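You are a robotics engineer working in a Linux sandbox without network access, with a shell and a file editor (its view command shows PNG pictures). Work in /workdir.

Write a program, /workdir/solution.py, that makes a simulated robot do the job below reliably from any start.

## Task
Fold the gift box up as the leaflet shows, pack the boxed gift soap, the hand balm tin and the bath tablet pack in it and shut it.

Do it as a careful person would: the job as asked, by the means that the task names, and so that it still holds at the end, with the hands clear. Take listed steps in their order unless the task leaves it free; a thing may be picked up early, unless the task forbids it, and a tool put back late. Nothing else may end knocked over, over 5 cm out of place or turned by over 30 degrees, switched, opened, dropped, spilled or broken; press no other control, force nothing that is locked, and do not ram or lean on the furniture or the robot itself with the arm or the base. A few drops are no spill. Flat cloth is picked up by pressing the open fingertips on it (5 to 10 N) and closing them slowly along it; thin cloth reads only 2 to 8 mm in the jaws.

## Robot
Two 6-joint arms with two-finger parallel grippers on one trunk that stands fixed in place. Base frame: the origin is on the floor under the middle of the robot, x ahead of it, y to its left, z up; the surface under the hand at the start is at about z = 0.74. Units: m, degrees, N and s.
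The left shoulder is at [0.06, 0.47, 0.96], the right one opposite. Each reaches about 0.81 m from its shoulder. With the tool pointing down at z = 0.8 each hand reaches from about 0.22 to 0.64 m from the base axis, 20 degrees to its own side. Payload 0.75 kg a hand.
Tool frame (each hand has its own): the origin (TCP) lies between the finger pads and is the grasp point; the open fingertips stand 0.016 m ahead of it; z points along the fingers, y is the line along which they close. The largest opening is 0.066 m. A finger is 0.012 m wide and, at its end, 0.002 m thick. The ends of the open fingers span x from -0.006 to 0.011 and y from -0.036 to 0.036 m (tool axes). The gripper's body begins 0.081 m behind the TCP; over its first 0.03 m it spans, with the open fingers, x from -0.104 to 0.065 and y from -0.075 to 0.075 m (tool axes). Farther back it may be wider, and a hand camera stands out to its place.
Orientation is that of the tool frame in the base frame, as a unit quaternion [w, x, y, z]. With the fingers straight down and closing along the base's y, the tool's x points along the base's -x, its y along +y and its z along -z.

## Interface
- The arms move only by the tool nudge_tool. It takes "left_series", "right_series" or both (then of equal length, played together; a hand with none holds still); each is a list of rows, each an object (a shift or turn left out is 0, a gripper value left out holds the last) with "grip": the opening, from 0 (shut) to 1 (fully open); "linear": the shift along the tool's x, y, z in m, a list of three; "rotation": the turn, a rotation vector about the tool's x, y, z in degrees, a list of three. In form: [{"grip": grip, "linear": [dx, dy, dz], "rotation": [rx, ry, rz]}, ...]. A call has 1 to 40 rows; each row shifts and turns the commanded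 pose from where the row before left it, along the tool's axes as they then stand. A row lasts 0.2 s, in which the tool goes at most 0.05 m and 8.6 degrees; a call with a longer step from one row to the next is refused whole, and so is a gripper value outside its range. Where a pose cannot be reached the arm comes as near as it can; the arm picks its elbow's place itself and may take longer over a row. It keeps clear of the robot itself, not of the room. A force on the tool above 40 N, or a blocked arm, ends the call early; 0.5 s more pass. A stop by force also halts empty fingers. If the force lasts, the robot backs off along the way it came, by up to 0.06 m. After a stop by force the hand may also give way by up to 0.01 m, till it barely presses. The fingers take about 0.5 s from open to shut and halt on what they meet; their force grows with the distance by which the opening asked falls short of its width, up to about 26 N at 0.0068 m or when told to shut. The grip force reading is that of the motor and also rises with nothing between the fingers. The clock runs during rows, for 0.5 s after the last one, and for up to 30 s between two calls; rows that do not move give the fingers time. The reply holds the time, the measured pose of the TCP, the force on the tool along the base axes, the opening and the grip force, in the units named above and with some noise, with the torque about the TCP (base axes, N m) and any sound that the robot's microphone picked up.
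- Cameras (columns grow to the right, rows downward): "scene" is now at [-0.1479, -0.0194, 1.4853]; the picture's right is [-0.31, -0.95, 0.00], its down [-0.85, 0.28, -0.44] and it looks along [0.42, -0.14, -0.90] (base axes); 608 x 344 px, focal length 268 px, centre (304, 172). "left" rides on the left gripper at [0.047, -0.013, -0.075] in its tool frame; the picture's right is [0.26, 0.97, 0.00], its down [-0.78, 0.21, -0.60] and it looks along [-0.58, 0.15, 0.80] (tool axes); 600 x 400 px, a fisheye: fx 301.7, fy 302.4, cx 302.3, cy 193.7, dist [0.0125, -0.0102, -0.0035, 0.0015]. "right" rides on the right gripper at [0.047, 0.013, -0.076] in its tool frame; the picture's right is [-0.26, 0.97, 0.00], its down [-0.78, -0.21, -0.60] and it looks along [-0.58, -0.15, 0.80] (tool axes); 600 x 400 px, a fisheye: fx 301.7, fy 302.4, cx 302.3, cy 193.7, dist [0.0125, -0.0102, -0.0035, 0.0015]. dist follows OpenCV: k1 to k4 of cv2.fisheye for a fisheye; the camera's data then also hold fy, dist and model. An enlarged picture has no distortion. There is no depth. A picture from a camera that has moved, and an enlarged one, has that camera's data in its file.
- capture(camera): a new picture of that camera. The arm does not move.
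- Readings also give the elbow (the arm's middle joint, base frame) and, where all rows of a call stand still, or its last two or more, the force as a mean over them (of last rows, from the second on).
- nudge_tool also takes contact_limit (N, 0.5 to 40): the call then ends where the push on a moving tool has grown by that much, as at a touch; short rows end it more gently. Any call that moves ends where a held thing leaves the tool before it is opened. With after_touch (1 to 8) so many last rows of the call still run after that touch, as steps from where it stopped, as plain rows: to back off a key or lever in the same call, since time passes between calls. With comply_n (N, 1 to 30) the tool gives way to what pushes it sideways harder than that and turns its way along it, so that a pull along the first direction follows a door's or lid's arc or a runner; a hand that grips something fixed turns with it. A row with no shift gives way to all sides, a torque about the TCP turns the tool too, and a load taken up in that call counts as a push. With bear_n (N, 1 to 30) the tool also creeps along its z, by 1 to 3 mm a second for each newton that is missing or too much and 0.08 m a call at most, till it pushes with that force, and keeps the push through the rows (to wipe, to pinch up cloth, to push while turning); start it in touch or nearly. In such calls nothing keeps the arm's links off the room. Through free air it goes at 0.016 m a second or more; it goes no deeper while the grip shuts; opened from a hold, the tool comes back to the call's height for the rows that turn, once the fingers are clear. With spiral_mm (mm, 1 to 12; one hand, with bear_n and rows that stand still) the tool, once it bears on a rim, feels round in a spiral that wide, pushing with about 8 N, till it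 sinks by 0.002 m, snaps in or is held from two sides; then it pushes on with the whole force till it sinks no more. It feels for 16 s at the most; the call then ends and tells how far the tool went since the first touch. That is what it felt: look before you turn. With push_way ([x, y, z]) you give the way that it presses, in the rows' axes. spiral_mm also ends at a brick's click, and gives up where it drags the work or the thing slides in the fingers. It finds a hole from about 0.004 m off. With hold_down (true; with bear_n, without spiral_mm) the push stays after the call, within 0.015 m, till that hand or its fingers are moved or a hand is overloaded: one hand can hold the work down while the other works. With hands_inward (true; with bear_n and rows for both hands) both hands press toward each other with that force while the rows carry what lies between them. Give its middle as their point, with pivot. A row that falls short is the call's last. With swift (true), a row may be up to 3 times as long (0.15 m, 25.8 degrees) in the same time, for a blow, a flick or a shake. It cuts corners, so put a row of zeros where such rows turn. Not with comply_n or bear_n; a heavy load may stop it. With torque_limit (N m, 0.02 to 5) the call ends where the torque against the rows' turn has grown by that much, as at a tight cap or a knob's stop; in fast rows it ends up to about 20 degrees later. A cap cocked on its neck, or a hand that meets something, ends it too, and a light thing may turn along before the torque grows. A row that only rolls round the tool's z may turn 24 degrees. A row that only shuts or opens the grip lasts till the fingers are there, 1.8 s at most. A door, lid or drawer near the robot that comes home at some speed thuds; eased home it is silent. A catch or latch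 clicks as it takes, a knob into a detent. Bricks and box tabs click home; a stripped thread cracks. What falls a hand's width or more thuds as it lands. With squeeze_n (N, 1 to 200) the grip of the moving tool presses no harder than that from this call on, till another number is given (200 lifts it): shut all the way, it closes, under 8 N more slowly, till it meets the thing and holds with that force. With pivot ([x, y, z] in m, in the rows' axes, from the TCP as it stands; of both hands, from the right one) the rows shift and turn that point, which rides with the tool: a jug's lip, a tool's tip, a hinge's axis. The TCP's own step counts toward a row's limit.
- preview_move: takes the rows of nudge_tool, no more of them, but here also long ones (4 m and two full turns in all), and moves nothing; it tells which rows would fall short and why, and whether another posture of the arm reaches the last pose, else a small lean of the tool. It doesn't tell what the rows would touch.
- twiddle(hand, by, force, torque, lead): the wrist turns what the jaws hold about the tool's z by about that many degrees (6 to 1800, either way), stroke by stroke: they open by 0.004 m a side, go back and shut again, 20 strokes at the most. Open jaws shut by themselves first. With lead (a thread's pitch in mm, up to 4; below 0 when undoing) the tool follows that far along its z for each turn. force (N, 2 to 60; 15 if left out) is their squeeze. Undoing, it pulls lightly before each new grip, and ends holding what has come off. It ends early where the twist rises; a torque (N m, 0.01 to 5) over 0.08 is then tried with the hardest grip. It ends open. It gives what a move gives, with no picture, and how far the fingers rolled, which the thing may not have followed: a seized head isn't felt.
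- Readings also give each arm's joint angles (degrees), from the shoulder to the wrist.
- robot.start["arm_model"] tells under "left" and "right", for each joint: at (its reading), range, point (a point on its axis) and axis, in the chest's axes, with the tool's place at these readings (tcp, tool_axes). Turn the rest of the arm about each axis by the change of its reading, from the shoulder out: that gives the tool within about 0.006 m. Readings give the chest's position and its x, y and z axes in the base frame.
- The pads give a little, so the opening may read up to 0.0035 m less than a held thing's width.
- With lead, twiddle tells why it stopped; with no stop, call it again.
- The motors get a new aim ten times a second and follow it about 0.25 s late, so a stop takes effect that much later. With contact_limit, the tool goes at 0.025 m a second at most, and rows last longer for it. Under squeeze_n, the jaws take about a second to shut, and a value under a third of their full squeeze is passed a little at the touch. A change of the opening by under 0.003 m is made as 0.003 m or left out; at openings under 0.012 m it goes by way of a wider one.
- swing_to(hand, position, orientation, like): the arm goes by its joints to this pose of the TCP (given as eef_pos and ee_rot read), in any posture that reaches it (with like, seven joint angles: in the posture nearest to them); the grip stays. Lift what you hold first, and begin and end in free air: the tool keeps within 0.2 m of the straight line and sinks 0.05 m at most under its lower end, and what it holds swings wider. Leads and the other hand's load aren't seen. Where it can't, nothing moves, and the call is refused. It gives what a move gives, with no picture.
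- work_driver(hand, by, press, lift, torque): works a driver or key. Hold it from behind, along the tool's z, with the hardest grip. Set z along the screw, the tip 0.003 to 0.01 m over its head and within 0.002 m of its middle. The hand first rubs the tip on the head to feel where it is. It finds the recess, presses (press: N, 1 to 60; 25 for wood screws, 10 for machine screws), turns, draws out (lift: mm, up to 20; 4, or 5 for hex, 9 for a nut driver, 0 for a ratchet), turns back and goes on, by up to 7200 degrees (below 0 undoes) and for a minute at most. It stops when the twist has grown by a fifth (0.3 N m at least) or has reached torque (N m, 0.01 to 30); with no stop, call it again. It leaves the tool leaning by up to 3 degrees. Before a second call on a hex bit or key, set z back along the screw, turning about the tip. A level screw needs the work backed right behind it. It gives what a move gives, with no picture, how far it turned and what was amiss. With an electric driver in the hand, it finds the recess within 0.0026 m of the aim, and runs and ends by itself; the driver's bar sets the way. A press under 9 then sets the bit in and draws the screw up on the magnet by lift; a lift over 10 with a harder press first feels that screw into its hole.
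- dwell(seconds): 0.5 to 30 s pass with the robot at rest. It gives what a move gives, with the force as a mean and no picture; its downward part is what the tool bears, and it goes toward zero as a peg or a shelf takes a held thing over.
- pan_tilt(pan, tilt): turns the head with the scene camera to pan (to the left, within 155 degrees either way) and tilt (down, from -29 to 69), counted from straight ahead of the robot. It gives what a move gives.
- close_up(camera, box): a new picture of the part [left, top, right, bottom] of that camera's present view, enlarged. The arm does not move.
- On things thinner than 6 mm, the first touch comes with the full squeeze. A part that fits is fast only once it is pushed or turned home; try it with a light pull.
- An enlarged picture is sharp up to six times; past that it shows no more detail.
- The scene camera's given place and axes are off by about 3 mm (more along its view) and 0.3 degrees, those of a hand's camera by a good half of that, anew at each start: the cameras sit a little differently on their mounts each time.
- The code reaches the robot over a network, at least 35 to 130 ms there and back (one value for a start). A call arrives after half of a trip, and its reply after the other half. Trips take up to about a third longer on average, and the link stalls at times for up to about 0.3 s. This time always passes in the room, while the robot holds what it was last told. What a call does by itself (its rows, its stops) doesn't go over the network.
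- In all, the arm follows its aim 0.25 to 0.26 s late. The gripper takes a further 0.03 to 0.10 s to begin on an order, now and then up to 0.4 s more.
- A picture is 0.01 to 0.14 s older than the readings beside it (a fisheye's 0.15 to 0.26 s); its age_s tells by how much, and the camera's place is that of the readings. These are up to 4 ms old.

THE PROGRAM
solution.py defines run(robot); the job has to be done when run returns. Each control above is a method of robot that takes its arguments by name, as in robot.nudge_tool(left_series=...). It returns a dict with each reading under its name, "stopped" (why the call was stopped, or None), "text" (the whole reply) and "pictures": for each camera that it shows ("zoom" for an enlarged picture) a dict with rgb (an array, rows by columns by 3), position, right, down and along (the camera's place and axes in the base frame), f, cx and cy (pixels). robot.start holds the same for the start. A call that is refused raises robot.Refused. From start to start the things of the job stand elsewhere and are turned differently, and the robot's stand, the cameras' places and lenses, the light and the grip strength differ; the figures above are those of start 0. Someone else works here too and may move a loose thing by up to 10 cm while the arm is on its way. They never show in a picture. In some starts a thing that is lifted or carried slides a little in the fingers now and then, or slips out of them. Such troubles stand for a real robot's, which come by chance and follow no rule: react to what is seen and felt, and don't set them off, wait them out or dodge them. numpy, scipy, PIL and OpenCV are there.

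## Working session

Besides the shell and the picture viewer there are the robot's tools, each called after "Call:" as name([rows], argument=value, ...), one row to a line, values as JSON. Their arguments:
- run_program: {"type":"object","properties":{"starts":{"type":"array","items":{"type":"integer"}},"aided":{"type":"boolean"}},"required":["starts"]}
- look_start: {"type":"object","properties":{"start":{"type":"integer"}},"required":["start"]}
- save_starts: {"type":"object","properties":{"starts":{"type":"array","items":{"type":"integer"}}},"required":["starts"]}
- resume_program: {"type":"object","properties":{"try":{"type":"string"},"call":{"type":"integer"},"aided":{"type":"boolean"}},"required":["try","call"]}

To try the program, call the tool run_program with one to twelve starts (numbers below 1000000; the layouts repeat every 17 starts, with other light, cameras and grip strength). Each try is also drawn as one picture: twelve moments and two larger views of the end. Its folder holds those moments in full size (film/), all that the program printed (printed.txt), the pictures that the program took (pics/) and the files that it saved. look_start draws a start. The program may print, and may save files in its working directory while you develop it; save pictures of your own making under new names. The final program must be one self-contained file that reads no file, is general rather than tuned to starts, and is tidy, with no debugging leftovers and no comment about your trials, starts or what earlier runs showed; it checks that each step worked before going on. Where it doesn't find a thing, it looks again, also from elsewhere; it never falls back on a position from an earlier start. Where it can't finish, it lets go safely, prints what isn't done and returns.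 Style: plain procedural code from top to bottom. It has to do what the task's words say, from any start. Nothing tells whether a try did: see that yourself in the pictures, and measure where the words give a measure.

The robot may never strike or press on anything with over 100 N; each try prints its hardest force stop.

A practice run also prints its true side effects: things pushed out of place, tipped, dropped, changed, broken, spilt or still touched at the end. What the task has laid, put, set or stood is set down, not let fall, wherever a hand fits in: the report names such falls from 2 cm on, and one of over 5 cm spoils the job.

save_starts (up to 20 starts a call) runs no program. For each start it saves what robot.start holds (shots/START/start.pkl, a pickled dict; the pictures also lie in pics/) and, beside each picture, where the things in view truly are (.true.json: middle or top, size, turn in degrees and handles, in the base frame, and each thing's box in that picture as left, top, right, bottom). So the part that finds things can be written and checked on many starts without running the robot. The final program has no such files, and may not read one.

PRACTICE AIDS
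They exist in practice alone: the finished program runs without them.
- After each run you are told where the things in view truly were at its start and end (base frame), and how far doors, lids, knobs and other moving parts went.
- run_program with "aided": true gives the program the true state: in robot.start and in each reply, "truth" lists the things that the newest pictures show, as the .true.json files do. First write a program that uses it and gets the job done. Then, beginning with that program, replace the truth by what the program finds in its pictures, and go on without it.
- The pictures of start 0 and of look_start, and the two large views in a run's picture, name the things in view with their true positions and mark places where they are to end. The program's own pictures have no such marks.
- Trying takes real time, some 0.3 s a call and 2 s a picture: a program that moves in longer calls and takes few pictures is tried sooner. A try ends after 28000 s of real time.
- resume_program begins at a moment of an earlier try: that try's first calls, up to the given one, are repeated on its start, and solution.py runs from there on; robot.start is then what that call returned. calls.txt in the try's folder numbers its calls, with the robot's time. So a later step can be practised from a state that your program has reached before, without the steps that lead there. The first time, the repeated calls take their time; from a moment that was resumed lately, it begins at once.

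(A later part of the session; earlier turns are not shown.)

```bash
cd /workdir && sed -n 1,520p solution.py
```

```text
"""Folds the gift box as its leaflet shows, packs the soap, the tin and the tablets in it and shuts it.

The robot first calibrates its arms and cameras on the flat blank. Then one hand holds the card down while the other
folds the sides, the ears, the front wall, the back wall, the wings and the flap, each past its angle, as card springs
back. After every move a model of the box is fitted to a new picture, and what has not worked is done again.
"""
import re
from contextlib import suppress

import cv2
import numpy as np
from scipy.spatial.transform import Rotation

# ---------------------------------------------------------------- kinematics
HANDS = ('left', 'right')
MIRROR = {'left': -1.0, 'right': 1.0}
UPPER_ARM, FOREARM, WRIST_TO_TCP, TCP_TO_TIP = np.hypot(0.3, 0.05955), 0.3, 0.2, 0.016
ELBOW_SET = np.degrees(np.arctan2(0.05955, 0.3))
LOW = np.array([-175., -104., 2., -175., 10., -175.])
HIGH = np.array([175., 70., 178., 175., 126., 175.])
FLANGE = np.array([[0., 0., 1.], [0., 1., 0.], [-1., 0., 0.]])
EX, EY, EZ = np.eye(3)


def unit(v):
    v = np.asarray(v, float)
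    return v / np.linalg.norm(v)


def cos_sin(degrees):
    return np.cos(np.radians(degrees)), np.sin(np.radians(degrees))


def turn(axis, degrees):
    x, y, z = unit(axis)
    k = np.array([[0, -z, y], [z, 0, -x], [-y, x, 0]])
    a = np.radians(degrees)
    return np.eye(3) + np.sin(a) * k + (1 - np.cos(a)) * k @ k


def rx(degrees):
    c, s = cos_sin(degrees)
    return np.array([[1, 0, 0], [0, c, -s], [0, s, c]])


def ry(degrees):
    c, s = cos_sin(degrees)
    return np.array([[c, 0, s], [0, 1, 0], [-s, 0, c]])


def rz(degrees):
    c, s = cos_sin(degrees)
    return np.array([[c, -s, 0], [s, c, 0], [0, 0, 1]])


def shoulder(hand):
    return np.array([0.06, -0.47 * MIRROR[hand], 0.96])


def links(hand, q):
    """Elbow, wrist, fingertip and tool axes for six joint angles."""
    m = MIRROR[hand]
    base = rz(m * q[0])
    elbow = shoulder(hand) + UPPER_ARM * base @ ry(q[1] + ELBOW_SET)[:, 2]
    fore = base @ ry(q[1] + q[2] - 90)
    wrist = elbow + FOREARM * fore[:, 0]
    axes = fore @ rx(m * q[3]) @ ry(q[4]) @ rx(m * q[5]) @ FLANGE
    return elbow, wrist, wrist + (WRIST_TO_TCP + TCP_TO_TIP) * axes[:, 2], axes


def forward(hand, q):
    return links(hand, q)[2:]


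def inverse(hand, tip, axes):
    """Joint angles (elbow up, wrist bent down) for a fingertip pose, or None beyond the arm's length."""
    m = MIRROR[hand]
    d = tip - (WRIST_TO_TCP + TCP_TO_TIP) * axes[:, 2] - shoulder(hand)
    span = np.linalg.norm(d)
    if not 0.08 < span < UPPER_ARM + FOREARM:
        return None
    azimuth = np.degrees(np.arctan2(d[1], d[0]))
    slope = np.degrees(np.arcsin(d[2] / span))
    at_shoulder = np.degrees(np.arccos((UPPER_ARM ** 2 + span ** 2 - FOREARM ** 2) / (2 * UPPER_ARM * span)))
    at_wrist = np.degrees(np.arccos((FOREARM ** 2 + span ** 2 - UPPER_ARM ** 2) / (2 * FOREARM * span)))
    q1 = 90 - slope - at_shoulder - ELBOW_SET
    pitch = at_wrist - slope
    w = (rz(azimuth) @ ry(pitch)).T @ axes @ FLANGE.T
    q4 = np.degrees(np.arccos(np.clip(w[0, 0], -1, 1)))
    q3 = np.degrees(np.arctan2(w[1, 0], -w[2, 0]))
    q5 = np.degrees(np.arctan2(w[0, 1], w[0, 2]))
    return np.array([m * azimuth, q1, pitch + 90 - q1, m * q3, q4, m * q5])


def to_quat(axes):
    x, y, z, w = Rotation.from_matrix(axes).as_quat()
    return [float(w), float(x), float(y), float(z)]


def from_quat(q):
    return Rotation.from_quat([q[1], q[2], q[3], q[0]]).as_matrix()


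def rotvec(axes):
    return np.degrees(Rotation.from_matrix(axes).as_rotvec())


def from_rotvec(degrees):
    return Rotation.from_rotvec(np.radians(degrees)).as_matrix()


def read_joints(hand, reply):
    axes = from_quat(reply[hand + '_ee_rot'])
    return inverse(hand, np.array(reply[hand + '_eef_pos']) + TCP_TO_TIP * axes[:, 2], axes)


# ---------------------------------------------------------------- moving the arms
FRICTION = np.array([0.29, 0.62, 0.50, 0.15, 0.15, 0.33])    # degrees by which a moving joint trails
STIFFNESS = np.radians([84., 265., 227., 40., 70., 10.4])    # N m for each degree of a joint's give
ROW_SHIFT, ROW_TURN = 0.048, 8.3
TABLE = 0.74
ARM = {hand: {'offset': np.zeros(6), 'drag': np.zeros(6), 'trim': np.zeros(6)} for hand in HANDS}
LAST = {}
CLICKS = []


class Trouble(Exception):
    pass


def sag(hand, q):
    """Degrees by which gravity pulls each joint past its command."""
    elbow, wrist, _, axes = links(hand, q)
    m = MIRROR[hand]
    out = rz(m * q[0])[:, 0]
    fore = rz(m * q[0]) @ ry(q[1] + q[2] - 90)
    a, b, c = (elbow - shoulder(hand)) @ out, (wrist - elbow) @ out, 0.1 * axes[:, 2] @ out
    g = np.cross(0.1 * axes[:, 2], -EZ)
    return np.array([0, 2.2 * a + 1.3 * b + 1.35 * c + 0.24, 1.03 * b + 0.57 * c + 0.33,
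                     8.3 * m * g @ fore[:, 0], 3.7 * g @ (fore @ rx(m * q[3]))[:, 1], 0])


def note(reply):
    LAST.clear()
    LAST.update(reply)
    for hand in HANDS:
        ARM[hand]['q'] = read_joints(hand, reply)
    for sounds in re.findall(r'heard: (.*)', reply['text']):
        CLICKS.extend([reply['time_s']] * sounds.count('click'))
    return reply


def wait(robot, seconds):
    note(robot.dwell(seconds=seconds))


def where(hand):
    """True fingertip and tool axes."""
    return forward(hand, ARM[hand]['q'] + ARM[hand]['offset'])


def pose(tip, axes, grip=None, push=(0, 0, 0)):
    """Where the fingertips are to be, the opening (0 to 1, None keeps it) and the force that they are to exert."""
    return np.array(tip, float), axes, grip, np.array(push, float)


def goal(hand):
    """The pose that the hand was last sent to."""
    return ARM[hand]['goal']


def levers(hand, q):
    """How the fingertip moves with each joint, in m a radian."""
    tip = forward(hand, q)[0]
    return np.array([(forward(hand, q + 0.01 * e)[0] - tip) / np.radians(0.01) for e in np.eye(6)])


def joints_for(hand, tip, axes):
    q = inverse(hand, tip, axes)
    if q is None or np.any(q < LOW - 4) or np.any(q > HIGH + 2):
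        raise Trouble('the %s hand cannot reach %s' % (hand, np.round(tip, 3).tolist()))
    return q - ARM[hand]['offset']


def take_stock(hand):
    """After a stop the hand's command is the pose that it reads."""
    arm = ARM[hand]
    arm.update(command=forward(hand, arm['q']), aim=arm['q'], drag=np.zeros(6), trim=np.zeros(6),
               goal=pose(*where(hand), arm['goal'][2] if 'goal' in arm else 1.0))


def swing(robot, hand, tip, axes):
    arm, q = ARM[hand], joints_for(hand, tip, axes)
    drag = np.sign(q - arm['q'])
    led = q - sag(hand, q) + FRICTION * drag
    command = forward(hand, led)
    stopped = note(robot.swing_to(hand=hand, position=(command[0] - TCP_TO_TIP * command[1][:, 2]).tolist(),
                                  orientation=to_quat(command[1]), like=np.insert(led, 2, 0.0).tolist()))['stopped']
    if stopped:
        take_stock(hand)
        raise Trouble(stopped)
    arm.update(command=command, aim=q, drag=drag, trim=np.zeros(6), goal=pose(tip, axes, goal(hand)[2]))


def rows_to(hand, tip, axes, count):
    """Rows that take the hand's command to this pose."""
    tip0, axes0 = ARM[hand]['command']
    shift = (tip - TCP_TO_TIP * axes[:, 2]) - (tip0 - TCP_TO_TIP * axes0[:, 2])
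    spin = rotvec(axes0.T @ axes)
    ARM[hand]['command'] = (tip, axes)
    return [{'linear': ((axes0 @ from_rotvec(spin * k / count)).T @ shift / count).tolist(),
             'rotation': (spin / count).tolist(), 'grip': float(goal(hand)[2])} for k in range(count)]


def play(robot, options=None, carrying=False, **paths):
    """Follow poses, one a row, leading each joint by its friction, its sag and its give under the push."""
    joints = {hand: [joints_for(hand, *step[:2]) for step in path] for hand, path in paths.items()}
    series, reached = {hand: [] for hand in paths}, []
    for k in range(max(len(path) for path in paths.values())):
        commands, count = {}, 1
        for hand, path in paths.items():
            arm, q = ARM[hand], joints[hand][min(k, len(path) - 1)]
            tip, axes, grip, push = path[min(k, len(path) - 1)]
            aim = q + (levers(hand, q) @ push / STIFFNESS if push.any() else 0)
            arm['drag'] = np.clip(arm['drag'] + (q - arm['aim']) / 0.1, -1, 1)
            arm['aim'], arm['goal'] = q, (tip, axes, goal(hand)[2] if grip is None else grip, push)
            tip, axes = commands[hand] = forward(hand, aim - sag(hand, q) + FRICTION * arm['drag'] + arm['trim'])
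            tip0, axes0 = arm['command']
            shift = np.linalg.norm(tip - tip0 - TCP_TO_TIP * (axes[:, 2] - axes0[:, 2]))
            count = max(count, int(np.ceil(max(shift / ROW_SHIFT, np.linalg.norm(rotvec(axes0.T @ axes)) / ROW_TURN))))
        for hand in paths:
            series[hand] += rows_to(hand, *commands[hand], count)
        reached += [k] * count
    for first in range(0, len(reached), 40):
        rows = {hand + '_series': rows[first:first + 40] for hand, rows in series.items()}
        reply = note(robot.nudge_tool(**rows, **(options or {})))
        stopped = reply['stopped'] or ''.join(re.findall(r'.*out of reach.*', reply['text']))
        if stopped:
            for hand in paths:
                take_stock(hand)
            row = re.search(r'row (\d+)', stopped)
            if carrying or 'left the tool' not in stopped or not row:
                raise Trouble(stopped)
            # Card that gives way between the jaws reads as a lost load: go on from that row.
            k = reached[min(first + int(row[1]), len(reached)) - 1]
            return play(robot, options, **{hand: path[min(k, len(path) - 1):] for hand, path in paths.items()})


def line(start, end, step=0.03, spin=7.0):
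    """Poses along the straight way between two poses."""
    way = rotvec(start[1].T @ end[1])
    count = max(1, int(np.ceil(max(np.linalg.norm(end[0] - start[0]) / step, np.linalg.norm(way) / spin,
                                   np.linalg.norm((end[3] - start[3]) * [1, 1, 0.4]) / 2.0))))
    return [(start[0] + (end[0] - start[0]) * k / count, start[1] @ from_rotvec(way * k / count), end[2],
             start[3] + (end[3] - start[3]) * k / count) for k in range(1, count + 1)]


def route(hand, poses, step=0.03, spin=7.0):
    path = [goal(hand)]
    for target in poses:
        path += line(path[-1], pose(*target), step, spin)
    return path[1:]


def move(robot, hand, *poses, step=0.03, carrying=False, **options):
    play(robot, options, carrying, **{hand: route(hand, poses, step)})


def settle(robot, hand, within=0.001, carrying=False):
    """In free air, take out what is left between the hand and its goal."""
    arm = ARM[hand]
    for _ in range(3):
        if np.linalg.norm(where(hand)[0] - goal(hand)[0]) < within:
            break
        miss = arm['aim'] - arm['q']
        arm['trim'] = np.clip(arm['trim'] + np.where(miss * arm['drag'] > 0, miss, 0), -0.4, 0.4)
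        arm['drag'] = np.where(np.abs(miss) > 0.08, np.sign(miss), arm['drag'])
        play(robot, None, carrying, **{hand: [goal(hand)]})


def insist(robot, hand, way, most, within=0.0015):
    """Push harder along this way, up to so many newtons, till the fingertips have got to their goal."""
    for _ in range(4):
        tip, axes, grip, push = goal(hand)
        short = (tip - where(hand)[0]) @ way
        if abs(short) < within or (short > 0 and push @ way >= most - 0.1):
            break
        give = np.radians(1) * np.sum((levers(hand, ARM[hand]['q']) @ way) ** 2 / STIFFNESS)
        move(robot, hand, (tip, axes, grip, push + way * min(short / give, most - push @ way)))


# ---------------------------------------------------------------- the blank
# Box frame: origin under the middle of the floor, x to the right side, y to the lid. Sizes in mm, on the flat blank.
CARD = 3.0


def mirrored(points):
    return [(-x, y) for x, y in reversed(points)]


def both_halves(points):
    return points + mirrored(points)


def blank_panels():
    """name: (parent, hinge point, hinge axis, outline); a positive turn about the axis folds the panel up."""
    panels = {
        'floor': (None, (0, 0), (1, 0), both_halves([(86.5, -81.6), (86.5, 81.6)])),
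        'front': ('floor', (0, -81.6), (-1, 0), both_halves([(87.5, -134.6), (87.5, -81.6)])),
        'top': ('front', (0, -134.6), (-1, 0), both_halves([(84, -141.3), (84, -134.6)])),
        'inner': ('top', (0, -141.3), (-1, 0), both_halves([(29, -192), (32, -195), (63, -195), (66, -192),
                                                            (81, -192), (84, -141.3)])),
        'back': ('floor', (0, 81.6), (1, 0), both_halves([(86.5, 81.6), (86.5, 134.5)])),
        'lid': ('back', (0, 134.5), (1, 0), both_halves([(82.3, 134.5), (82.3, 288)])),
        'flap': ('lid', (0, 288), (1, 0), both_halves([(77.5, 288), (65.7, 333)]))}
    side = [(86.5, -78.5), (139.3, -78.5), (139.3, 78.5), (86.5, 78.5)]
    ear = [(90, 78.5), (137.6, 78.5), (137.6, 118), (128, 138.3), (90, 138.3)]
    wing = [(82.3, 141.5), (92, 143.5), (101.5, 149), (110, 158), (118.5, 172), (126.7, 190.5), (126.7, 264),
            (82.3, 281)]
    for name, s, flip in (('right', 1, list), ('left', -1, mirrored)):
        panels[name] = ('floor', (86.5 * s, 0), (0, -s), flip(side))
        panels[name + ' back ear'] = (name, (0, 78.2), (1, 0), flip(ear))
        panels[name + ' front ear'] = (name, (0, -78.2), (-1, 0), flip([(x, -y) for x, y in reversed(ear)]))
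        panels[name + ' wing'] = ('lid', (82.1 * s, 0), (0, -s), flip(wing))
    return panels


PANELS = blank_panels()
BOX = {'x': 0.0, 'y': 0.0, 'yaw': 0.0, **{name: 0.0 for name in PANELS if name != 'floor'}}


def panel_frames(box):
    """name: (turn, shift) that take flat blank coordinates (mm, z from the card's middle) to the base frame (m)."""
    frames = {'floor': (rz(box['yaw']) / 1000, np.array([box['x'], box['y'], TABLE + CARD / 2000]))}
    for name, (parent, point, axis, _) in PANELS.items():
        if parent:
            spin, shift = frames[parent]
            fold = rx(axis[0] * box[name]) if axis[0] else ry(axis[1] * box[name])
            point = np.array([*point, 0.0])
            frames[name] = (spin @ fold, shift + spin @ (point - fold @ point))
    return frames


def panel_corners(box, z=0.0):
    """name: the panel's corners in the base frame, so many mm off the card's middle."""
    return {name: np.c_[PANELS[name][3], np.full(len(PANELS[name][3]), z)] @ spin.T + shift
            for name, (spin, shift) in panel_frames(box).items()}


def box_outline(box):
    """Points along the edges of all panels."""
    return np.vstack([corners + (np.roll(corners, -1, 0) - corners) * k
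                      for corners in panel_corners(box).values() for k in (0, 0.25, 0.5, 0.75)])


def at(x, y, z):
    """A point given in mm in the box frame, in the base frame."""
    return np.array([BOX['x'], BOX['y'], TABLE]) + rz(BOX['yaw']) @ np.array([x, y, z]) / 1000


def in_box(point):
    return rz(-BOX['yaw']) @ (point - at(0, 0, 0)) * 1000


def blank_mask(scale, yaw, size):
    """The flat blank seen from above, in a square picture around the floor's middle."""
    mask = np.zeros((size, size), np.uint8)
    for _, _, _, outline in PANELS.values():
        points = np.array(outline) @ rz(yaw)[:2, :2].T / 1000 * scale + (size - 1) / 2
        cv2.fillPoly(mask, [np.round(points * 16).astype(np.int32)], 1, shift=4)
    return mask


def blank_rim():
    """Points along the flat blank's outer edge, with their outward directions."""
    mask = cv2.morphologyEx(blank_mask(1000, 0, 801), cv2.MORPH_CLOSE, np.ones((7, 7), np.uint8))
    points, outward = [], []
    for _, _, _, outline in PANELS.values():
        for a, b in zip(np.array(outline, float), np.roll(np.array(outline, float), -1, 0)):
            count = int(np.linalg.norm(b - a) / 6)
            normal = unit([(b - a)[1], -(b - a)[0]])
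            for k in range(count):
                point = a + (b - a) * (k + 0.5) / count
                if not any(mask[tuple(np.round(point + normal * d + 400).astype(int)[::-1])] for d in (3, 8)):
                    points.append([*point, CARD / 2])
                    outward.append([*normal, 0])
    return np.array(points), np.array(outward)


# ---------------------------------------------------------------- cameras
MOUNT = {camera: np.zeros(6) for camera in HANDS + ('scene',)}    # mm and degrees, in the camera's own axes
SCENE = {}


def make_view(picture, camera):
    u, _, vt = np.linalg.svd(np.c_[picture['right'], picture['down'], picture['along']])
    rgb = cv2.GaussianBlur(picture['rgb'].astype(np.float32), (0, 0), 0.8) + 4
    log = np.log(rgb)
    return dict(picture, camera=camera, axes=u @ vt, q=ARM[camera]['q'] if camera in HANDS else None,
                light=log.mean(2), green=log[..., 1] - 0.6 * log[..., 0] - 0.4 * log[..., 2],
                warm=log[..., 0] - log[..., 2], red=log[..., 0] - log[..., 1])


def look(robot, camera):
    if camera in HANDS:
        wait(robot, 0.5)
    return make_view(robot.capture(camera=camera)['pictures'][camera], camera)


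def camera_pose(view, offset=None, mount=None):
    """Where the camera truly was."""
    camera, place, axes = view['camera'], view['position'], view['axes']
    mount = MOUNT[camera] if mount is None else mount
    place, axes = place + axes @ mount[:3] / 1000, axes @ rx(mount[3]) @ ry(mount[4]) @ rz(mount[5])
    if camera in HANDS:
        read_tip, read_axes = forward(camera, view['q'])
        tip, true_axes = forward(camera, view['q'] + (ARM[camera]['offset'] if offset is None else offset))
        error = true_axes @ read_axes.T
        place, axes = tip + error @ (place - read_tip), error @ axes
    return place, axes


def project(view, points, pose=None):
    place, axes = pose or camera_pose(view)
    d = (points - place) @ axes
    if view.get('model') == 'fisheye':
        r = np.hypot(d[..., 0], d[..., 1]) + 1e-9
        t = np.arctan2(r, d[..., 2])
        scale = t * np.polyval([*view['dist'][::-1], 1], np.minimum(t, 1.4) ** 2) / r
    else:
        scale = 1 / np.maximum(d[..., 2], 1e-3)
    return np.stack([view['cx'] - 0.5 + view['f'] * d[..., 0] * scale,
                     view['cy'] - 0.5 + view.get('fy', view['f']) * d[..., 1] * scale], -1)


def sample(image, pixels):
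    pixels = np.clip(pixels, -10, 5000).astype(np.float32)
    return cv2.remap(image, pixels[..., 0], pixels[..., 1], cv2.INTER_LINEAR, borderValue=float('nan'))


def turn_head(robot, pan=8, tilt=52):
    note(robot.pan_tilt(pan=pan, tilt=tilt))
    SCENE['view'] = look(robot, 'scene')


def zoom(robot, points, margin=6):
    """An enlarged scene picture that holds these points."""
    view = SCENE['view']
    pixels = project(view, np.array(points))
    width, height = 2 * round(view['cx']), 2 * round(view['cy'])
    low = np.clip(pixels.min(0) - margin, 0, [width - 20, height - 20])
    high = np.clip(pixels.max(0) + margin, low + 20, [width, height])
    reply = robot.close_up(camera='scene', box=[int(v) for v in (*low, *high)])
    return make_view(reply['pictures']['zoom'], 'scene')


GRID = 0.002
GRID_X, GRID_Y = np.meshgrid(np.arange(-0.1, 0.95, GRID), np.arange(-0.75, 0.95, GRID))


def from_above(view, height):
    """The view's light, green and warm maps laid on a level plane."""
    pixels = project(view, np.dstack([GRID_X, GRID_Y, np.full_like(GRID_X, height)]))
    return [sample(view[name], pixels) for name in ('light', 'green', 'warm')]


def table_colour(light, green):
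    """The table's typical lightness and greenness."""
    near = (GRID_X > 0.25) & (GRID_X < 0.6) & (np.abs(GRID_Y) < 0.5) & (light > np.log(45))
    table = near & (green > np.percentile(green[near], 25) + 0.06)
    return np.median(light[table]), np.median(green[table])


def view_table(view):
    """The table's light, green and warm in this view: those of its greener pixels."""
    maps = np.stack([view[key][::3, ::3].ravel() for key in ('light', 'green', 'warm')])
    maps = maps[:, maps[0] > np.percentile(maps[0], 90) - 1.0]
    return np.median(maps[:, maps[1] > np.percentile(maps[1], 90) - 0.07], axis=1)


def find_blank(view):
    """Match the blank's outline, card within and table around; returns how well it fits (0 to 1)."""
    light, green, _ = from_above(view, TABLE + CARD / 1000)
    table_light, table_green = table_colour(light, green)
    seen = light > table_light - 0.8
    card = np.where(seen, np.clip((table_green - 0.09 - green) / 0.04, -1, 1), 0).astype(np.float32)[::2, ::2]
    best = (-1,)
    for yaw in range(-180, 180, 3):
        mask = blank_mask(0.5 / GRID, yaw, 181)
        kernel = np.ones((9, 9), np.uint8)
        inner, outer = mask - cv2.erode(mask, kernel), cv2.dilate(mask, kernel) - mask
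        pattern = (0.3 * mask / mask.sum() + 0.2 * inner / inner.sum() - 0.5 * outer / outer.sum()).astype(np.float32)
        _, score, _, (i, j) = cv2.minMaxLoc(cv2.matchTemplate(card, pattern, cv2.TM_CCORR))
        best = max(best, (score, GRID_X[0, 2 * (i + 90)], GRID_Y[2 * (j + 90), 0], yaw))
    BOX.update(x=best[1], y=best[2], yaw=float(best[3]))
    return best[0]


# ---------------------------------------------------------------- calibration on the flat blank
RIM, RIM_OUT = blank_rim()
OFFSET_SPREAD = np.array([1.0, 1.0, 1.2, 2.5, 2.5, 3.0])
MOUNT_SPREAD = {'left': np.repeat([1.5, 0.2], 3), 'right': np.repeat([1.5, 0.2], 3),
                'scene': np.array([3, 3, 6, 0.3, 0.3, 0.3])}


def rim_points(x, y, yaw, points):
    return points @ rz(yaw).T / 1000 + [x, y, TABLE + CARD / 2000]


def match_rim(view, place, reach):
    """For each rim point, the nearest card-to-table edge across it: (indices, pixels, directions)."""
    pose = camera_pose(view)
    pixels, ahead, beside = (project(view, rim_points(*place, RIM + d), pose)
                             for d in (0, RIM_OUT, np.cross(RIM_OUT, EZ)))
    along = (beside - pixels) / (np.linalg.norm(beside - pixels, axis=1, keepdims=True) + 1e-9)
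    across = along[:, ::-1] * [1, -1]
    across *= np.sign(np.sum(across * (ahead - pixels), 1, keepdims=True))
    steps = np.arange(-reach - 4, reach + 4.1, 0.5)
    ray = pixels[:, None] + across[:, None] * steps[:, None]
    light, green = sample(view['light'], ray), sample(view['green'], ray)
```

```bash
cd /workdir && sed -n 520,1000p solution.py
```

```text
    light, green = sample(view['light'], ray), sample(view['green'], ray)
    with np.errstate(invalid='ignore'):
        rise = green[:, 16:] - green[:, :-16]
        good = (rise > 0.07) & (light[:, :-16] > np.log(60)) & (light[:, 16:] > np.log(35))
        good &= light[:, :-16] > light[:, 16:] - 0.05
    drop = np.exp(light[:, 6:-10]) - np.exp(light[:, 10:-6])
    score = np.where(good, rise if reach > 6 else drop, 0)
    peak = np.clip(score.argmax(1), 1, score.shape[1] - 2)
    rows = np.arange(len(peak))
    before, top, after = (score[rows, peak + d] for d in (-1, 0, 1))
    fine = np.clip((after - before) / np.maximum(2 * (2 * top - before - after), 1e-6), -0.5, 0.5)
    found = np.flatnonzero((top > 0) & (before > 0) & (after > 0))
    return found, (pixels + across * (steps[8:-8][peak] + 0.5 * fine)[:, None])[found], across[found]


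def least_misfit(misfit, start, spread, centre, softness):
    """Robust Gauss-Newton fit of values that are known beforehand to within their spread of the centre."""
    x = np.array(start, float)
    for _ in range(3):
        r = misfit(x)
        slope = np.stack([(misfit(x + 1e-3 * spread * e) - r) / 1e-3 for e in np.eye(len(x))], 1)
        for _ in range(3):
            weight = 1 / (softness ** 2 + r ** 2)
            normal = slope.T @ (slope * weight[:, None]) + np.eye(len(x))
            step = np.linalg.solve(normal, -slope.T @ (weight * r) - (x - centre) / spread)
            x, r = x + step * spread, r + slope @ step
    return x, r


def calibrate(views, reaches):
    """Fit the blank's place, the joints' zero errors and the cameras' seats to the views; returns matches per view."""
    cameras = list(MOUNT)

    def unpack(x):
        return x[:3], {c: x[3 + 6 * i:9 + 6 * i] for i, c in enumerate(cameras)}, {'left': x[21:27], 'right': x[27:]}

    def misfit(x):
        place, mounts, offsets = unpack(x)
        parts = []
        for view, (found, pixels, across) in zip(views, matches):
            pose = camera_pose(view, offsets.get(view['camera']), mounts[view['camera']])
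            parts.append(np.sum((project(view, rim_points(*place, RIM[found]), pose) - pixels) * across, 1))
        return np.concatenate(parts)

    spread = np.concatenate([[0.05, 0.05, 10], *(MOUNT_SPREAD[c] for c in cameras), OFFSET_SPREAD, OFFSET_SPREAD])
    for reach in reaches:
        place = [BOX['x'], BOX['y'], BOX['yaw']]
        matches = [match_rim(view, place, reach) for view in views]
        x = np.concatenate([place, *MOUNT.values(), *(ARM[hand]['offset'] for hand in HANDS)])
        x, r = least_misfit(misfit, x, spread, np.r_[place, np.zeros(30)], max(2.0, reach / 3))
        place, mounts, offsets = unpack(x)
        BOX.update(x=place[0], y=place[1], yaw=place[2])
        MOUNT.update(mounts)
        for hand in HANDS:
            ARM[hand]['offset'] = offsets[hand]
    ends = np.cumsum([len(found) for found, _, _ in matches])[:-1]
    return [int(np.sum(np.abs(part) < 1.5)) for part in np.split(r, ends)]


# ---------------------------------------------------------------- getting ready
def posture(lean_x, lean_y, roll, yaw=0.0):
    """Tool axes: the wrist leans toward +x and +y by these degrees; at roll 0 the jaws close along y."""
    z = -unit([np.tan(np.radians(lean_x)), np.tan(np.radians(lean_y)), 1])
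    y = unit(np.cross(z, rz(roll) @ -EX))
    return rz(yaw) @ np.c_[np.cross(y, z), y, z]


PARK = {hand: (np.array([0.29, -0.45 * MIRROR[hand], 0.98]), posture(0, 0, 0)) for hand in HANDS}


def measure_blank(robot):
    """Look at the flat blank with all cameras and calibrate on it; returns whether all the views agree."""
    def overview():
        return zoom(robot, rim_points(BOX['x'], BOX['y'], BOX['yaw'], RIM))

    views = [overview()]
    calibrate(views, [25, 12, 5, 3])
    y = BOX['y']
    stations = {'left': [(0.33, y + 0.15, 0.92, -10, 25, -100), (0.34, y - 0.02, 0.90, 0, 25, 0),
                         (0.35, y - 0.02, 0.92, 0, 0, 80), (0.33, y + 0.08, 0.87, 10, 10, -50)],
                'right': [(0.33, min(y - 0.12, 0.06), 0.92, -15, -30, 100), (0.33, min(y - 0.1, 0.03), 0.92, -10, -20, 10),
                          (0.33, min(y - 0.1, -0.02), 0.90, 0, -5, 60), (0.34, min(y - 0.04, 0.09), 0.88, -20, -35, 45)]}
    for hand in HANDS:
        for *tip, lean_x, lean_y, roll in stations[hand]:
            swing(robot, hand, np.array(tip), posture(lean_x, lean_y, roll))
            views.append(look(robot, hand))
        swing(robot, hand, *PARK[hand])
    matches = calibrate(views + [overview()], [50, 40, 25, 12, 5, 3, 3])
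    return min(matches[0], matches[-1]) > 100 and min(sum(matches[1:5]), sum(matches[5:9])) > 200 and min(matches) > 15


def survey(robot):
    """Find the blank, the gifts and the free table, and learn the errors of the arms and cameras."""
    for hand in HANDS:
        swing(robot, hand, *PARK[hand])
    for pan in (8, 8, 25, -10):
        turn_head(robot, pan)
        if find_blank(SCENE['view']) > 0.4 and measure_blank(robot):
            turn_head(robot)
            find_gifts(robot)
            return map_room(SCENE['view'])
    raise Trouble('the flat gift box cannot be made out')


# ---------------------------------------------------------------- finding the gifts
GIFT_SIZES = {'soap': (75, 48, 22), 'tin': (48, 48, 20), 'tablets': (85, 36, 20)}    # mm, in the order of packing
GIFT_AREA = ((0.21, -0.44), (0.70, 0.20))
GIFTS = {}
FINE = 0.001


def gift_rim(name):
    """Points on the four sides of a gift's top (of the tin: its label), in mm, and their outward directions."""
    k = np.linspace(-0.85, 0.85, 12)
    if name == 'tin':
        outward = np.array([np.c_[cos_sin(90 * side + 45 * k)] for side in range(4)])
        return 21.5 * outward, outward
    half = np.array(GIFT_SIZES[name][:2]) / 2
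    outward = np.array([np.tile(np.round(cos_sin(90 * side)), (len(k), 1)) for side in range(4)])
    return (outward + outward[..., ::-1] * k[:, None]) * half, outward


def gift_likeness(name, light, green, warm, table):
    """How much each spot has this gift's colours, from 0 to 1."""
    def rising(value, low, high):
        return np.clip((value - low) / (high - low), 0, 1)

    light, green, warm = light - table[0], green - table[1], warm - table[2]
    lit = rising(light, -1.1, -0.8)
    if name == 'soap':
        return lit * rising(-green - 0.5 * warm, 0.2, 0.28)
    if name == 'tin':
        return lit * rising(warm, 0.33, 0.5) * rising(-green, 0.08, 0.14)
    ink = cv2.morphologyEx(light, cv2.MORPH_BLACKHAT, np.ones((7, 7), np.uint8))
    return cv2.dilate(rising(ink, 0.08, 0.2) * lit * rising(green, -0.08, -0.03), np.ones((3, 3), np.uint8))


def fit_gift(name, colours, likeness, start):
    """Lay the gift's outline on the edges near this cell of the maps: (score, x, y, yaw)."""
    rim, outward = gift_rim(name)
    best = (0, *start, 0)
    for reach, step, yaws in ((21, 3, np.arange(0, 180, 5)), (3, 1, np.arange(-5, 5.1, 1))):
        shifts = np.mgrid[-reach:reach + 1:step, -reach:reach + 1:step].reshape(2, -1).T + best[1:3]
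        tried = []
        for yaw in [0] if name == 'tin' else best[3] + yaws:
            def read(image, points):
                cells = np.round(shifts[:, None, None] + points @ rz(yaw)[:2, :2].T).astype(int)
                return image[np.clip(cells[..., 1], 0, len(image) - 1), np.clip(cells[..., 0], 0, image.shape[1] - 1)]

            width = 1 + step / 2
            contrast = (read(colours, rim - width * outward) - read(colours, rim + width * outward)).mean(2)
            sides = np.sqrt(np.minimum(np.linalg.norm(contrast, axis=2), 1.2))
            inside = np.mean([read(likeness, rim * k).mean((1, 2)) for k in (0.25, 0.5, 0.75)], axis=0)
            score = (sides.mean(1) + sides.min(1)) / 2 * np.minimum(1, inside / 0.35)
            tried.append((score.max(), *shifts[score.argmax()], yaw))
        best = max(tried)
    return best


def find_gift(view, name, low, high, floor=0.0):
    """Look for a gift between these corners of the table: (score, place of its top's middle, yaw)."""
    x, y = np.meshgrid(*(np.arange(a, b, FINE) for a, b in zip(low, high)))
    top = TABLE + (floor + GIFT_SIZES[name][2]) / 1000
    pixels = project(view, np.dstack([x, y, np.full_like(x, top)]))
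    table = view_table(view)
    maps = [np.nan_to_num(sample(view[key], pixels), nan=fill) for key, fill in zip(('light', 'green', 'warm'), table)]
    likeness = gift_likeness(name, *maps, table).astype(np.float32)
    colours = np.dstack(maps) * [1, 2, 1]
    heat, found = cv2.GaussianBlur(likeness, (0, 0), 12), []
    for _ in range(3):
        _, peak, _, cell = cv2.minMaxLoc(heat)
        score, i, j, yaw = fit_gift(name, colours, likeness, cell)
        found.append((score * min(1, peak / 0.4), np.array([low[0] + i * FINE, low[1] + j * FINE, top]), float(yaw)))
        cv2.circle(heat, cell, 35, 0, -1)
    return max(found, key=lambda hit: hit[0])


def gift_views(robot):
    """Ever more looks for the gifts, with the corners of what each covers: all at once, closer with the head turned
    to either side, and from the right hand's camera above the box."""
    def between(low, high):
        return zoom(robot, [(x, y, TABLE) for x in (low[0], high[0]) for y in (low[1], high[1])], 0), low, high

    yield between(*GIFT_AREA)
    for pan, y in ((-10, -0.3), (-30, -0.55), (10, -0.05), (30, 0.2)):
        turn_head(robot, pan)
        looked = between((0.2, y), (0.78, y + 0.35))
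        turn_head(robot)
        yield looked
    for x in (0.28, 0.42):
        swing(robot, 'right', np.array([x, -0.06, 0.97]), posture(0, -20, 0))
        view = look(robot, 'right')
        swing(robot, 'right', *PARK['right'])
        yield view, (x - 0.16, -0.25), (x + 0.16, 0.15)


def find_gifts(robot):
    missing = list(GIFT_SIZES)
    for looks, (view, low, high) in enumerate(gift_views(robot)):
        for name in list(missing):
            score, place, yaw = find_gift(view, name, low, high)
            packed = BOX['inner'] > 80 and np.abs(in_box(place)[:2]).max() < 80
            if packed:
                _, place, yaw = find_gift(view, name, place[:2] - 0.07, place[:2] + 0.07, CARD)
            if score > (0.4 if looks else 0.25):
                GIFTS.setdefault(name, {'misses': 0}).update(name=name, place=place, yaw=yaw, packed=packed)
                missing.remove(name)
        if not missing:
            return
    raise Trouble('the %s cannot be found' % missing[0])


def sight_gift(robot, hand, gift):
    """Look at a gift with the camera of the hand that is above it; returns whether it is still there."""
    score, place, yaw = find_gift(look(robot, hand), gift['name'], gift['place'][:2] - 0.08, gift['place'][:2] + 0.08,
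                                  CARD * gift['packed'])
    off = np.linalg.norm(place - gift['place'])
    if score > 0.55 and off < 0.03:
        gift.update(place=place, yaw=gift['yaw'] + (yaw - gift['yaw'] + 90) % 180 - 90)
        return True
    return score > 0.15 and off < 0.012


def gift_distance(gift, points):
    """mm from a gift's outline to each point, seen from above."""
    local = np.abs(1000 * (points - gift['place']) @ rz(gift['yaw']))[:, :2]
    if gift['name'] == 'tin':
        return np.linalg.norm(local, axis=1) - 24
    beyond = local - np.array(GIFT_SIZES[gift['name']][:2]) / 2
    return np.linalg.norm(np.maximum(beyond, 0), axis=1) + np.minimum(beyond.max(1), 0)


def loose_gifts():
    return [gift for gift in GIFTS.values() if not gift['packed']]


# ---------------------------------------------------------------- hand poses, in box-frame terms
OPENING, TIP_EDGE = 66.0, (-1.5, 10.3)    # mm: the jaws' widest gap, and a fingertip's two corners along the tool's x
OWN = {'left': 1.0, 'right': -1.0}        # each hand's own side along y
OTHER = {'left': 'right', 'right': 'left'}
NO_PUSH = np.zeros(3)
SIDES = {1: 'right', -1: 'left'}

# Where a flat panel is caught: a point on its hinge, the ways out to its edge and along it, its length, which way
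# round the hand is, the nip in N and how far the hand tilts once the panel stands.
EDGES = {'right': dict(hinge=np.array([86.5, 45, 0]), out=EX, along=EY, length=52.8, flip=-1, nip=12, upright=32),
         'left': dict(hinge=np.array([-86.5, 55, 0]), out=-EX, along=-EY, length=52.8, flip=1, nip=8.5, upright=3),
         'front': dict(hinge=np.array([-55, -81.6, 0]), out=-EY, along=EX, length=113.4, flip=-1, nip=5, upright=0),
         'back': dict(hinge=np.array([-20, 81.6, 0]), out=EY, along=EX, length=251.4, flip=1, nip=5, upright=32)}

# Where the card is held down while the other hand works: hand, x, y, lean and opening.
HOLDS = {'right': ('right', -30, -30, 30, 50), 'left': ('right', 40, -58, 30, 36),
         'front ear': ('left', 0, 108, 20, 66), 'back ear': ('right', 0, -112, 20, 66),
         'front': ('left', 30, 15, 25, 40), 'lid': ('right', 0, -15, 24, 66)}
SLIDING = {'left': 'front ear', 'right': 'back ear'}


def placed(point, axes, opening, push=NO_PUSH, finger=NO_PUSH, corner=NO_PUSH):
    """The pose that puts the fingertips at a point: between them, or with the pad of the finger that lies toward
    `finger`; with the tip's middle, or with its corner that lies toward `corner`."""
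    across = np.sign(axes[:, 1] @ finger) * (opening / 2 + 0.5)
    along = np.mean(TIP_EDGE) + np.sign(axes[:, 0] @ corner) * np.ptp(TIP_EDGE) / 2
    spin = rz(BOX['yaw'])
    return pose(at(*(point - across * axes[:, 1] - along * axes[:, 0])), spin @ axes, opening / OPENING, spin @ push)


def holding(spot, height=2, force=0.0):
    hand, x, y, lean, opening = HOLDS[spot]
    axes = posture(0, lean * OWN[hand], 90 * OWN[hand])
    return placed(np.array([x, y, height]), axes, opening, -force * EZ, corner=OWN[hand] * EY)


def edge_axes(edge, tilt, twist):
    z = -unit(edge['out'] * np.tan(np.radians(8)) + edge['along'] * np.tan(np.radians(tilt)) + EZ)
    y = unit(np.cross(edge['along'], z)) * edge['flip']
    return turn(np.cross(edge['along'], edge['out']), twist) @ np.c_[np.cross(y, z), y, z]


def catching(edge, gap, height, push=NO_PUSH, tilt=-3, twist=14):
    """One corner of a fingertip beside a flat panel's edge."""
    height += np.ptp(TIP_EDGE) * max(0, cos_sin(tilt)[1])
    point = edge['hinge'] + edge['out'] * (edge['length'] + gap) + EZ * height
    return placed(point, edge_axes(edge, tilt, twist), OPENING, push, edge['out'], -edge['along'])


def carrying(edge, angle, nip=0.0, bend=0.0, depth=9.0):
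    """That finger under the panel's end, with the panel at this angle."""
    c, s = cos_sin(angle)
    radial, normal = c * edge['out'] + s * EZ, c * EZ - s * edge['out']
    point = edge['hinge'] + 1.5 * EZ + edge['length'] * radial - 1.5 * normal + 10 * edge['along']
    point -= depth * (EZ if angle < 90 else radial)
    axes = edge_axes(edge, np.interp(angle, [20, 70], [32, edge['upright']]), 0)
    return placed(point, axes, OPENING, bend * normal - nip * radial, edge['out'], edge['along'])


def forking(s, e, angle, opening, force=0.0, height=None, back=1.5):
    """The jaws on both sides of an ear of side s (front e = -1, back e = 1) that stands at this angle."""
    def ways(a):
        c, n = cos_sin(a)
        return np.array([-s * n, e * c, 0]), np.array([-s * c, -e * n, 0])

    radial, normal = ways(angle)
    z = -unit(EZ - normal * np.tan(np.radians(8)))
    x = unit(np.cross(np.cross(z, ways(max(angle, 2))[0]), z)) * s
    point = np.array([s * 88, e * 78.2, height or np.interp(angle, [45, 110], [13, 32])]) + 45 * radial - back * normal
    return placed(point, np.c_[x, np.cross(z, x), z], opening, force * normal, finger=-normal)


def squaring(s, x, z, force=0.0):
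    """A finger outside a side wall."""
    return placed(np.array([s * x, 30, z]), posture(6 * s, 0, -90), 40, -s * force * EX, finger=s * EX)


def astride(y, z, lean, opening, push=NO_PUSH, finger=EY):
    """The jaws across the front wall, over a tab."""
    return placed(np.array([-45, y, z]), posture(0, -lean, 0), opening, push, finger=finger)


def towing(z, opening):
    """The jaws on both faces of the finished front wall."""
    return placed(np.array([0, -78, z]), posture(0, 0, 0), opening)


def rolling(angle):
    """A finger on the inner wall, which points into the box at this angle above the level."""
    c, s = cos_sin(angle)
    y, z = -75 + 34 * c - 2 * s, 54 + 34 * s + 2 * c
    lean = np.interp(angle, [-70, -15], [0, 25])
    return astride(y, z, lean, 50 if angle > 0 else (y + 84.5) / cos_sin(lean)[0], 4 * np.array([0, s, -c]))


def on_front(x, y, z, lean, opening, force=0.0):
    """Both fingertips on top of the front wall."""
    return placed(np.array([x, y, z]), posture(0, -lean, -90), opening, -force * EZ)


def lid_ways(angle):
    """Along and square to a panel of the lid that points up from the table by this angle."""
    c, s = cos_sin(angle)
    return np.array([0, c, s]), np.array([0, -s, c])


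def lid_hinge(back):
    return np.array([0, 81.6, 1.5]) + 52.9 * lid_ways(back)[0]


def lid_slope():
    return BOX['back'] + BOX['lid']


def scooping(angle, lean, depth, opening, pull=0.0):
    """A finger under the end of the straight lid."""
    radial, normal = lid_ways(angle)
    axes = posture(0, lean, 0)
    point = np.array([-10, 81.6, 1.5]) + 251 * radial - 1.5 * normal + depth * axes[:, 2]
    return placed(point, axes, opening, pull * radial, finger=EY)


def on_wing(s, angle, opening, back=0.0):
    """The jaws on both faces of a wing that stands at this angle."""
    along, inward = lid_ways(lid_slope())
    c, n = cos_sin(angle)
    radial, normal = s * c * EX + n * inward, c * inward - s * n * EX
    z = -unit(along + radial * np.tan(np.radians(np.interp(angle, [10, 90], [0, 35]))))
    point = lid_hinge(BOX['back']) + 82.1 * s * EX + 114 * along + 30 * radial - back * z
    return placed(point, np.c_[np.cross(-normal, z), -normal, z], opening)


def crimping(s, angle, slack=0.0, aside=0.0, below=0.0, back=0.0):
    """One fingertip behind the lid and the other outside a wing that stands at this angle."""
    along, inward = lid_ways(lid_slope())
    c, n = cos_sin(angle)
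    hinge = lid_hinge(BOX['back']) + (82.1 + aside) * s * EX + (115 + back) * along - below * inward
    lower = hinge - 30 * s * EX - 1.5 * inward
    upper = hinge + 30 * (s * c * EX + n * inward) + 1.5 * (s * n * EX - c * inward)
    y = s * unit(lower - upper)
    z = -unit(along + np.cross(y, along) * np.interp(angle, [90, 160], [0.2, 0]))
    return placed((upper + lower) / 2, np.c_[np.cross(y, z), y, z], min(np.linalg.norm(upper - lower) + slack, OPENING))


def on_flap(slope, angle, opening, back=0.0):
    """The jaws on both faces of the flap, with the lid at this slope."""
    radial, normal = lid_ways(slope + angle)
    point = lid_hinge(slope - BOX['lid']) + 153.5 * lid_ways(slope)[0] + (20 + back) * radial
    return placed(point, np.c_[-EX, -normal, -radial], opening)


def behind_lid(slope, gap=0.0, force=0.0, out=132, lean=0):
    """Both fingertips on the outside of the lid, so far out from its hinge."""
    along, inward = lid_ways(slope)
    point = lid_hinge(min(slope - max(BOX['lid'], 0), 89)) + out * along - (1.5 + gap) * inward
    axes = posture(0, lean + np.interp(slope, [26, 90, 135, 180], [70, 18, 12, 14]), -90)
    return placed(point, axes, 50, force * inward, corner=inward + 0.01 * EY)


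def behind_box(gap, z=42, force=0.0):
    return placed(np.array([0, 84.5 + gap, z]), posture(0, 30, -90), 50, -force * EY, corner=-EY)


def tucking(slope, flap, force=0.0, back=0.0, down=30, weight=0.5):
    """One fingertip on the lid and the other so far down its flap."""
    along, inward = lid_ways(slope)
    radial, normal = lid_ways(slope + flap)
    corner = lid_hinge(88) + 153.5 * along
    upper, lower = corner - 18 * along - 1.5 * inward, corner + down * radial - 1.5 * normal
    y = unit(upper - lower)
    z = np.cross(-EX, y)
    return placed((upper + lower) / 2 - back * z, np.c_[-EX, y, z], np.linalg.norm(upper - lower) - 1,
                  force * normal + weight * inward * (back == 0))


def on_lid(y, z, lean, force=0.0):
    return placed(np.array([0, y, z]), posture(0, -lean, 0), 46, -force * EZ, finger=EY)


# ---------------------------------------------------------------- room to work in
PLATFORM_X, PLATFORM_Z = 0.165, 0.833
HAND_BODY = np.array([(x, y * side, z) for side in (1, -1) for x, y, z in (
    (4, 38, 0), (4, 60, -70), (-30, 75, -90), (32, 75, -90), (-30, 75, -127), (32, 75, -127), (65, 28, -85),
    (65, 28, -108), (-115, 23, -105), (-115, 23, -155), (32, 32, -235), (-32, 32, -235))]) / 1000
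FINGERS = np.array([(4 + (7 + 0.27 * up) * x, (38 + 0.4 * up) * y, -up) for up in range(0, 90, 11)
                    for x in (1, -1) for y in (1, -1)]) / 1000
ROOM = {}
STRETCHED = 38.0    # degrees: the elbow's angle at the end of the useful reach
ROOMY = 22.0    # mm or degrees: more leeway than this is no better


def to_grid(points):
    return (np.asarray(points)[..., :2] - [GRID_X[0, 0], GRID_Y[0, 0]]) / GRID


def map_room(view):
    """How far each place is from the end of the bare table, and from things that stand on it."""
    light, green, _ = from_above(view, TABLE)
    with np.errstate(invalid='ignore'):
        bare = (green > table_colour(light, green)[1] - 0.1).astype(np.uint8)
    ours = np.zeros_like(bare)
    for corners in panel_corners(BOX).values():
        cv2.fillPoly(ours, [np.round(to_grid(corners)).astype(np.int32)], 1)
    for gift in GIFTS.values():
        cv2.circle(ours, np.round(to_grid(gift['place'] + [0.008, 0, 0])).astype(int).tolist(), 26, 1, -1)
    ours = cv2.dilate(ours, np.ones((5, 5), np.uint8)) * (np.nan_to_num(light) > table_colour(light, green)[0] - 1)
    bare = cv2.morphologyEx(bare | ours, cv2.MORPH_CLOSE, np.ones((5, 5), np.uint8))
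    for name, free in (('table', bare), ('things', bare | (GRID_X < 0.35))):
        ROOM[name] = 1000 * GRID * (cv2.distanceTransform(free, cv2.DIST_L2, 5)
                                    - cv2.distanceTransform(1 - free, cv2.DIST_L2, 5))


def room_at(name, points):
    i, j = np.clip(np.round(to_grid(points)).astype(int), 0, np.array(GRID_X.shape[::-1]) - 1).T
    return ROOM[name][j, i]


def clearance(points):
    """mm between these points and the platform or what stands on the table; the leaflet leans back."""
    platform = np.hypot(np.maximum(points[:, 0] - PLATFORM_X, 0), np.maximum(points[:, 2] - PLATFORM_Z, 0))
    return min(1000 * platform.min(), (room_at('things', points) + 400 * (points[:, 2] - TABLE)).min())


def leeway(hand, tip, axes, *_):
    """How far a pose is from the arm's limits (degrees) and from what is around (mm)."""
    q = inverse(hand, tip, axes)
    if q is None:
        return -100.0
    return min((q - LOW).min(), (HIGH - q).min(), q[2] - STRETCHED, clearance(tip + HAND_BODY @ axes.T) - 8)


def riding(hand, *poses):
    """Poses of a hand as they stand to the box."""
    return [(hand, in_box(tip), rz(-BOX['yaw']) @ axes) for tip, axes, *_ in poses]


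def box_place():
    return np.array([BOX['x'], BOX['y'], BOX['yaw']])


def box_leeway(place, poses, enough=-np.inf):
    """The least leeway of poses that ride with the box, were it at this place."""
    spin, middle, least = rz(place[2]), np.array([place[0], place[1], TABLE]), ROOMY
    for hand, tip, axes in poses:
        if least <= enough:
```

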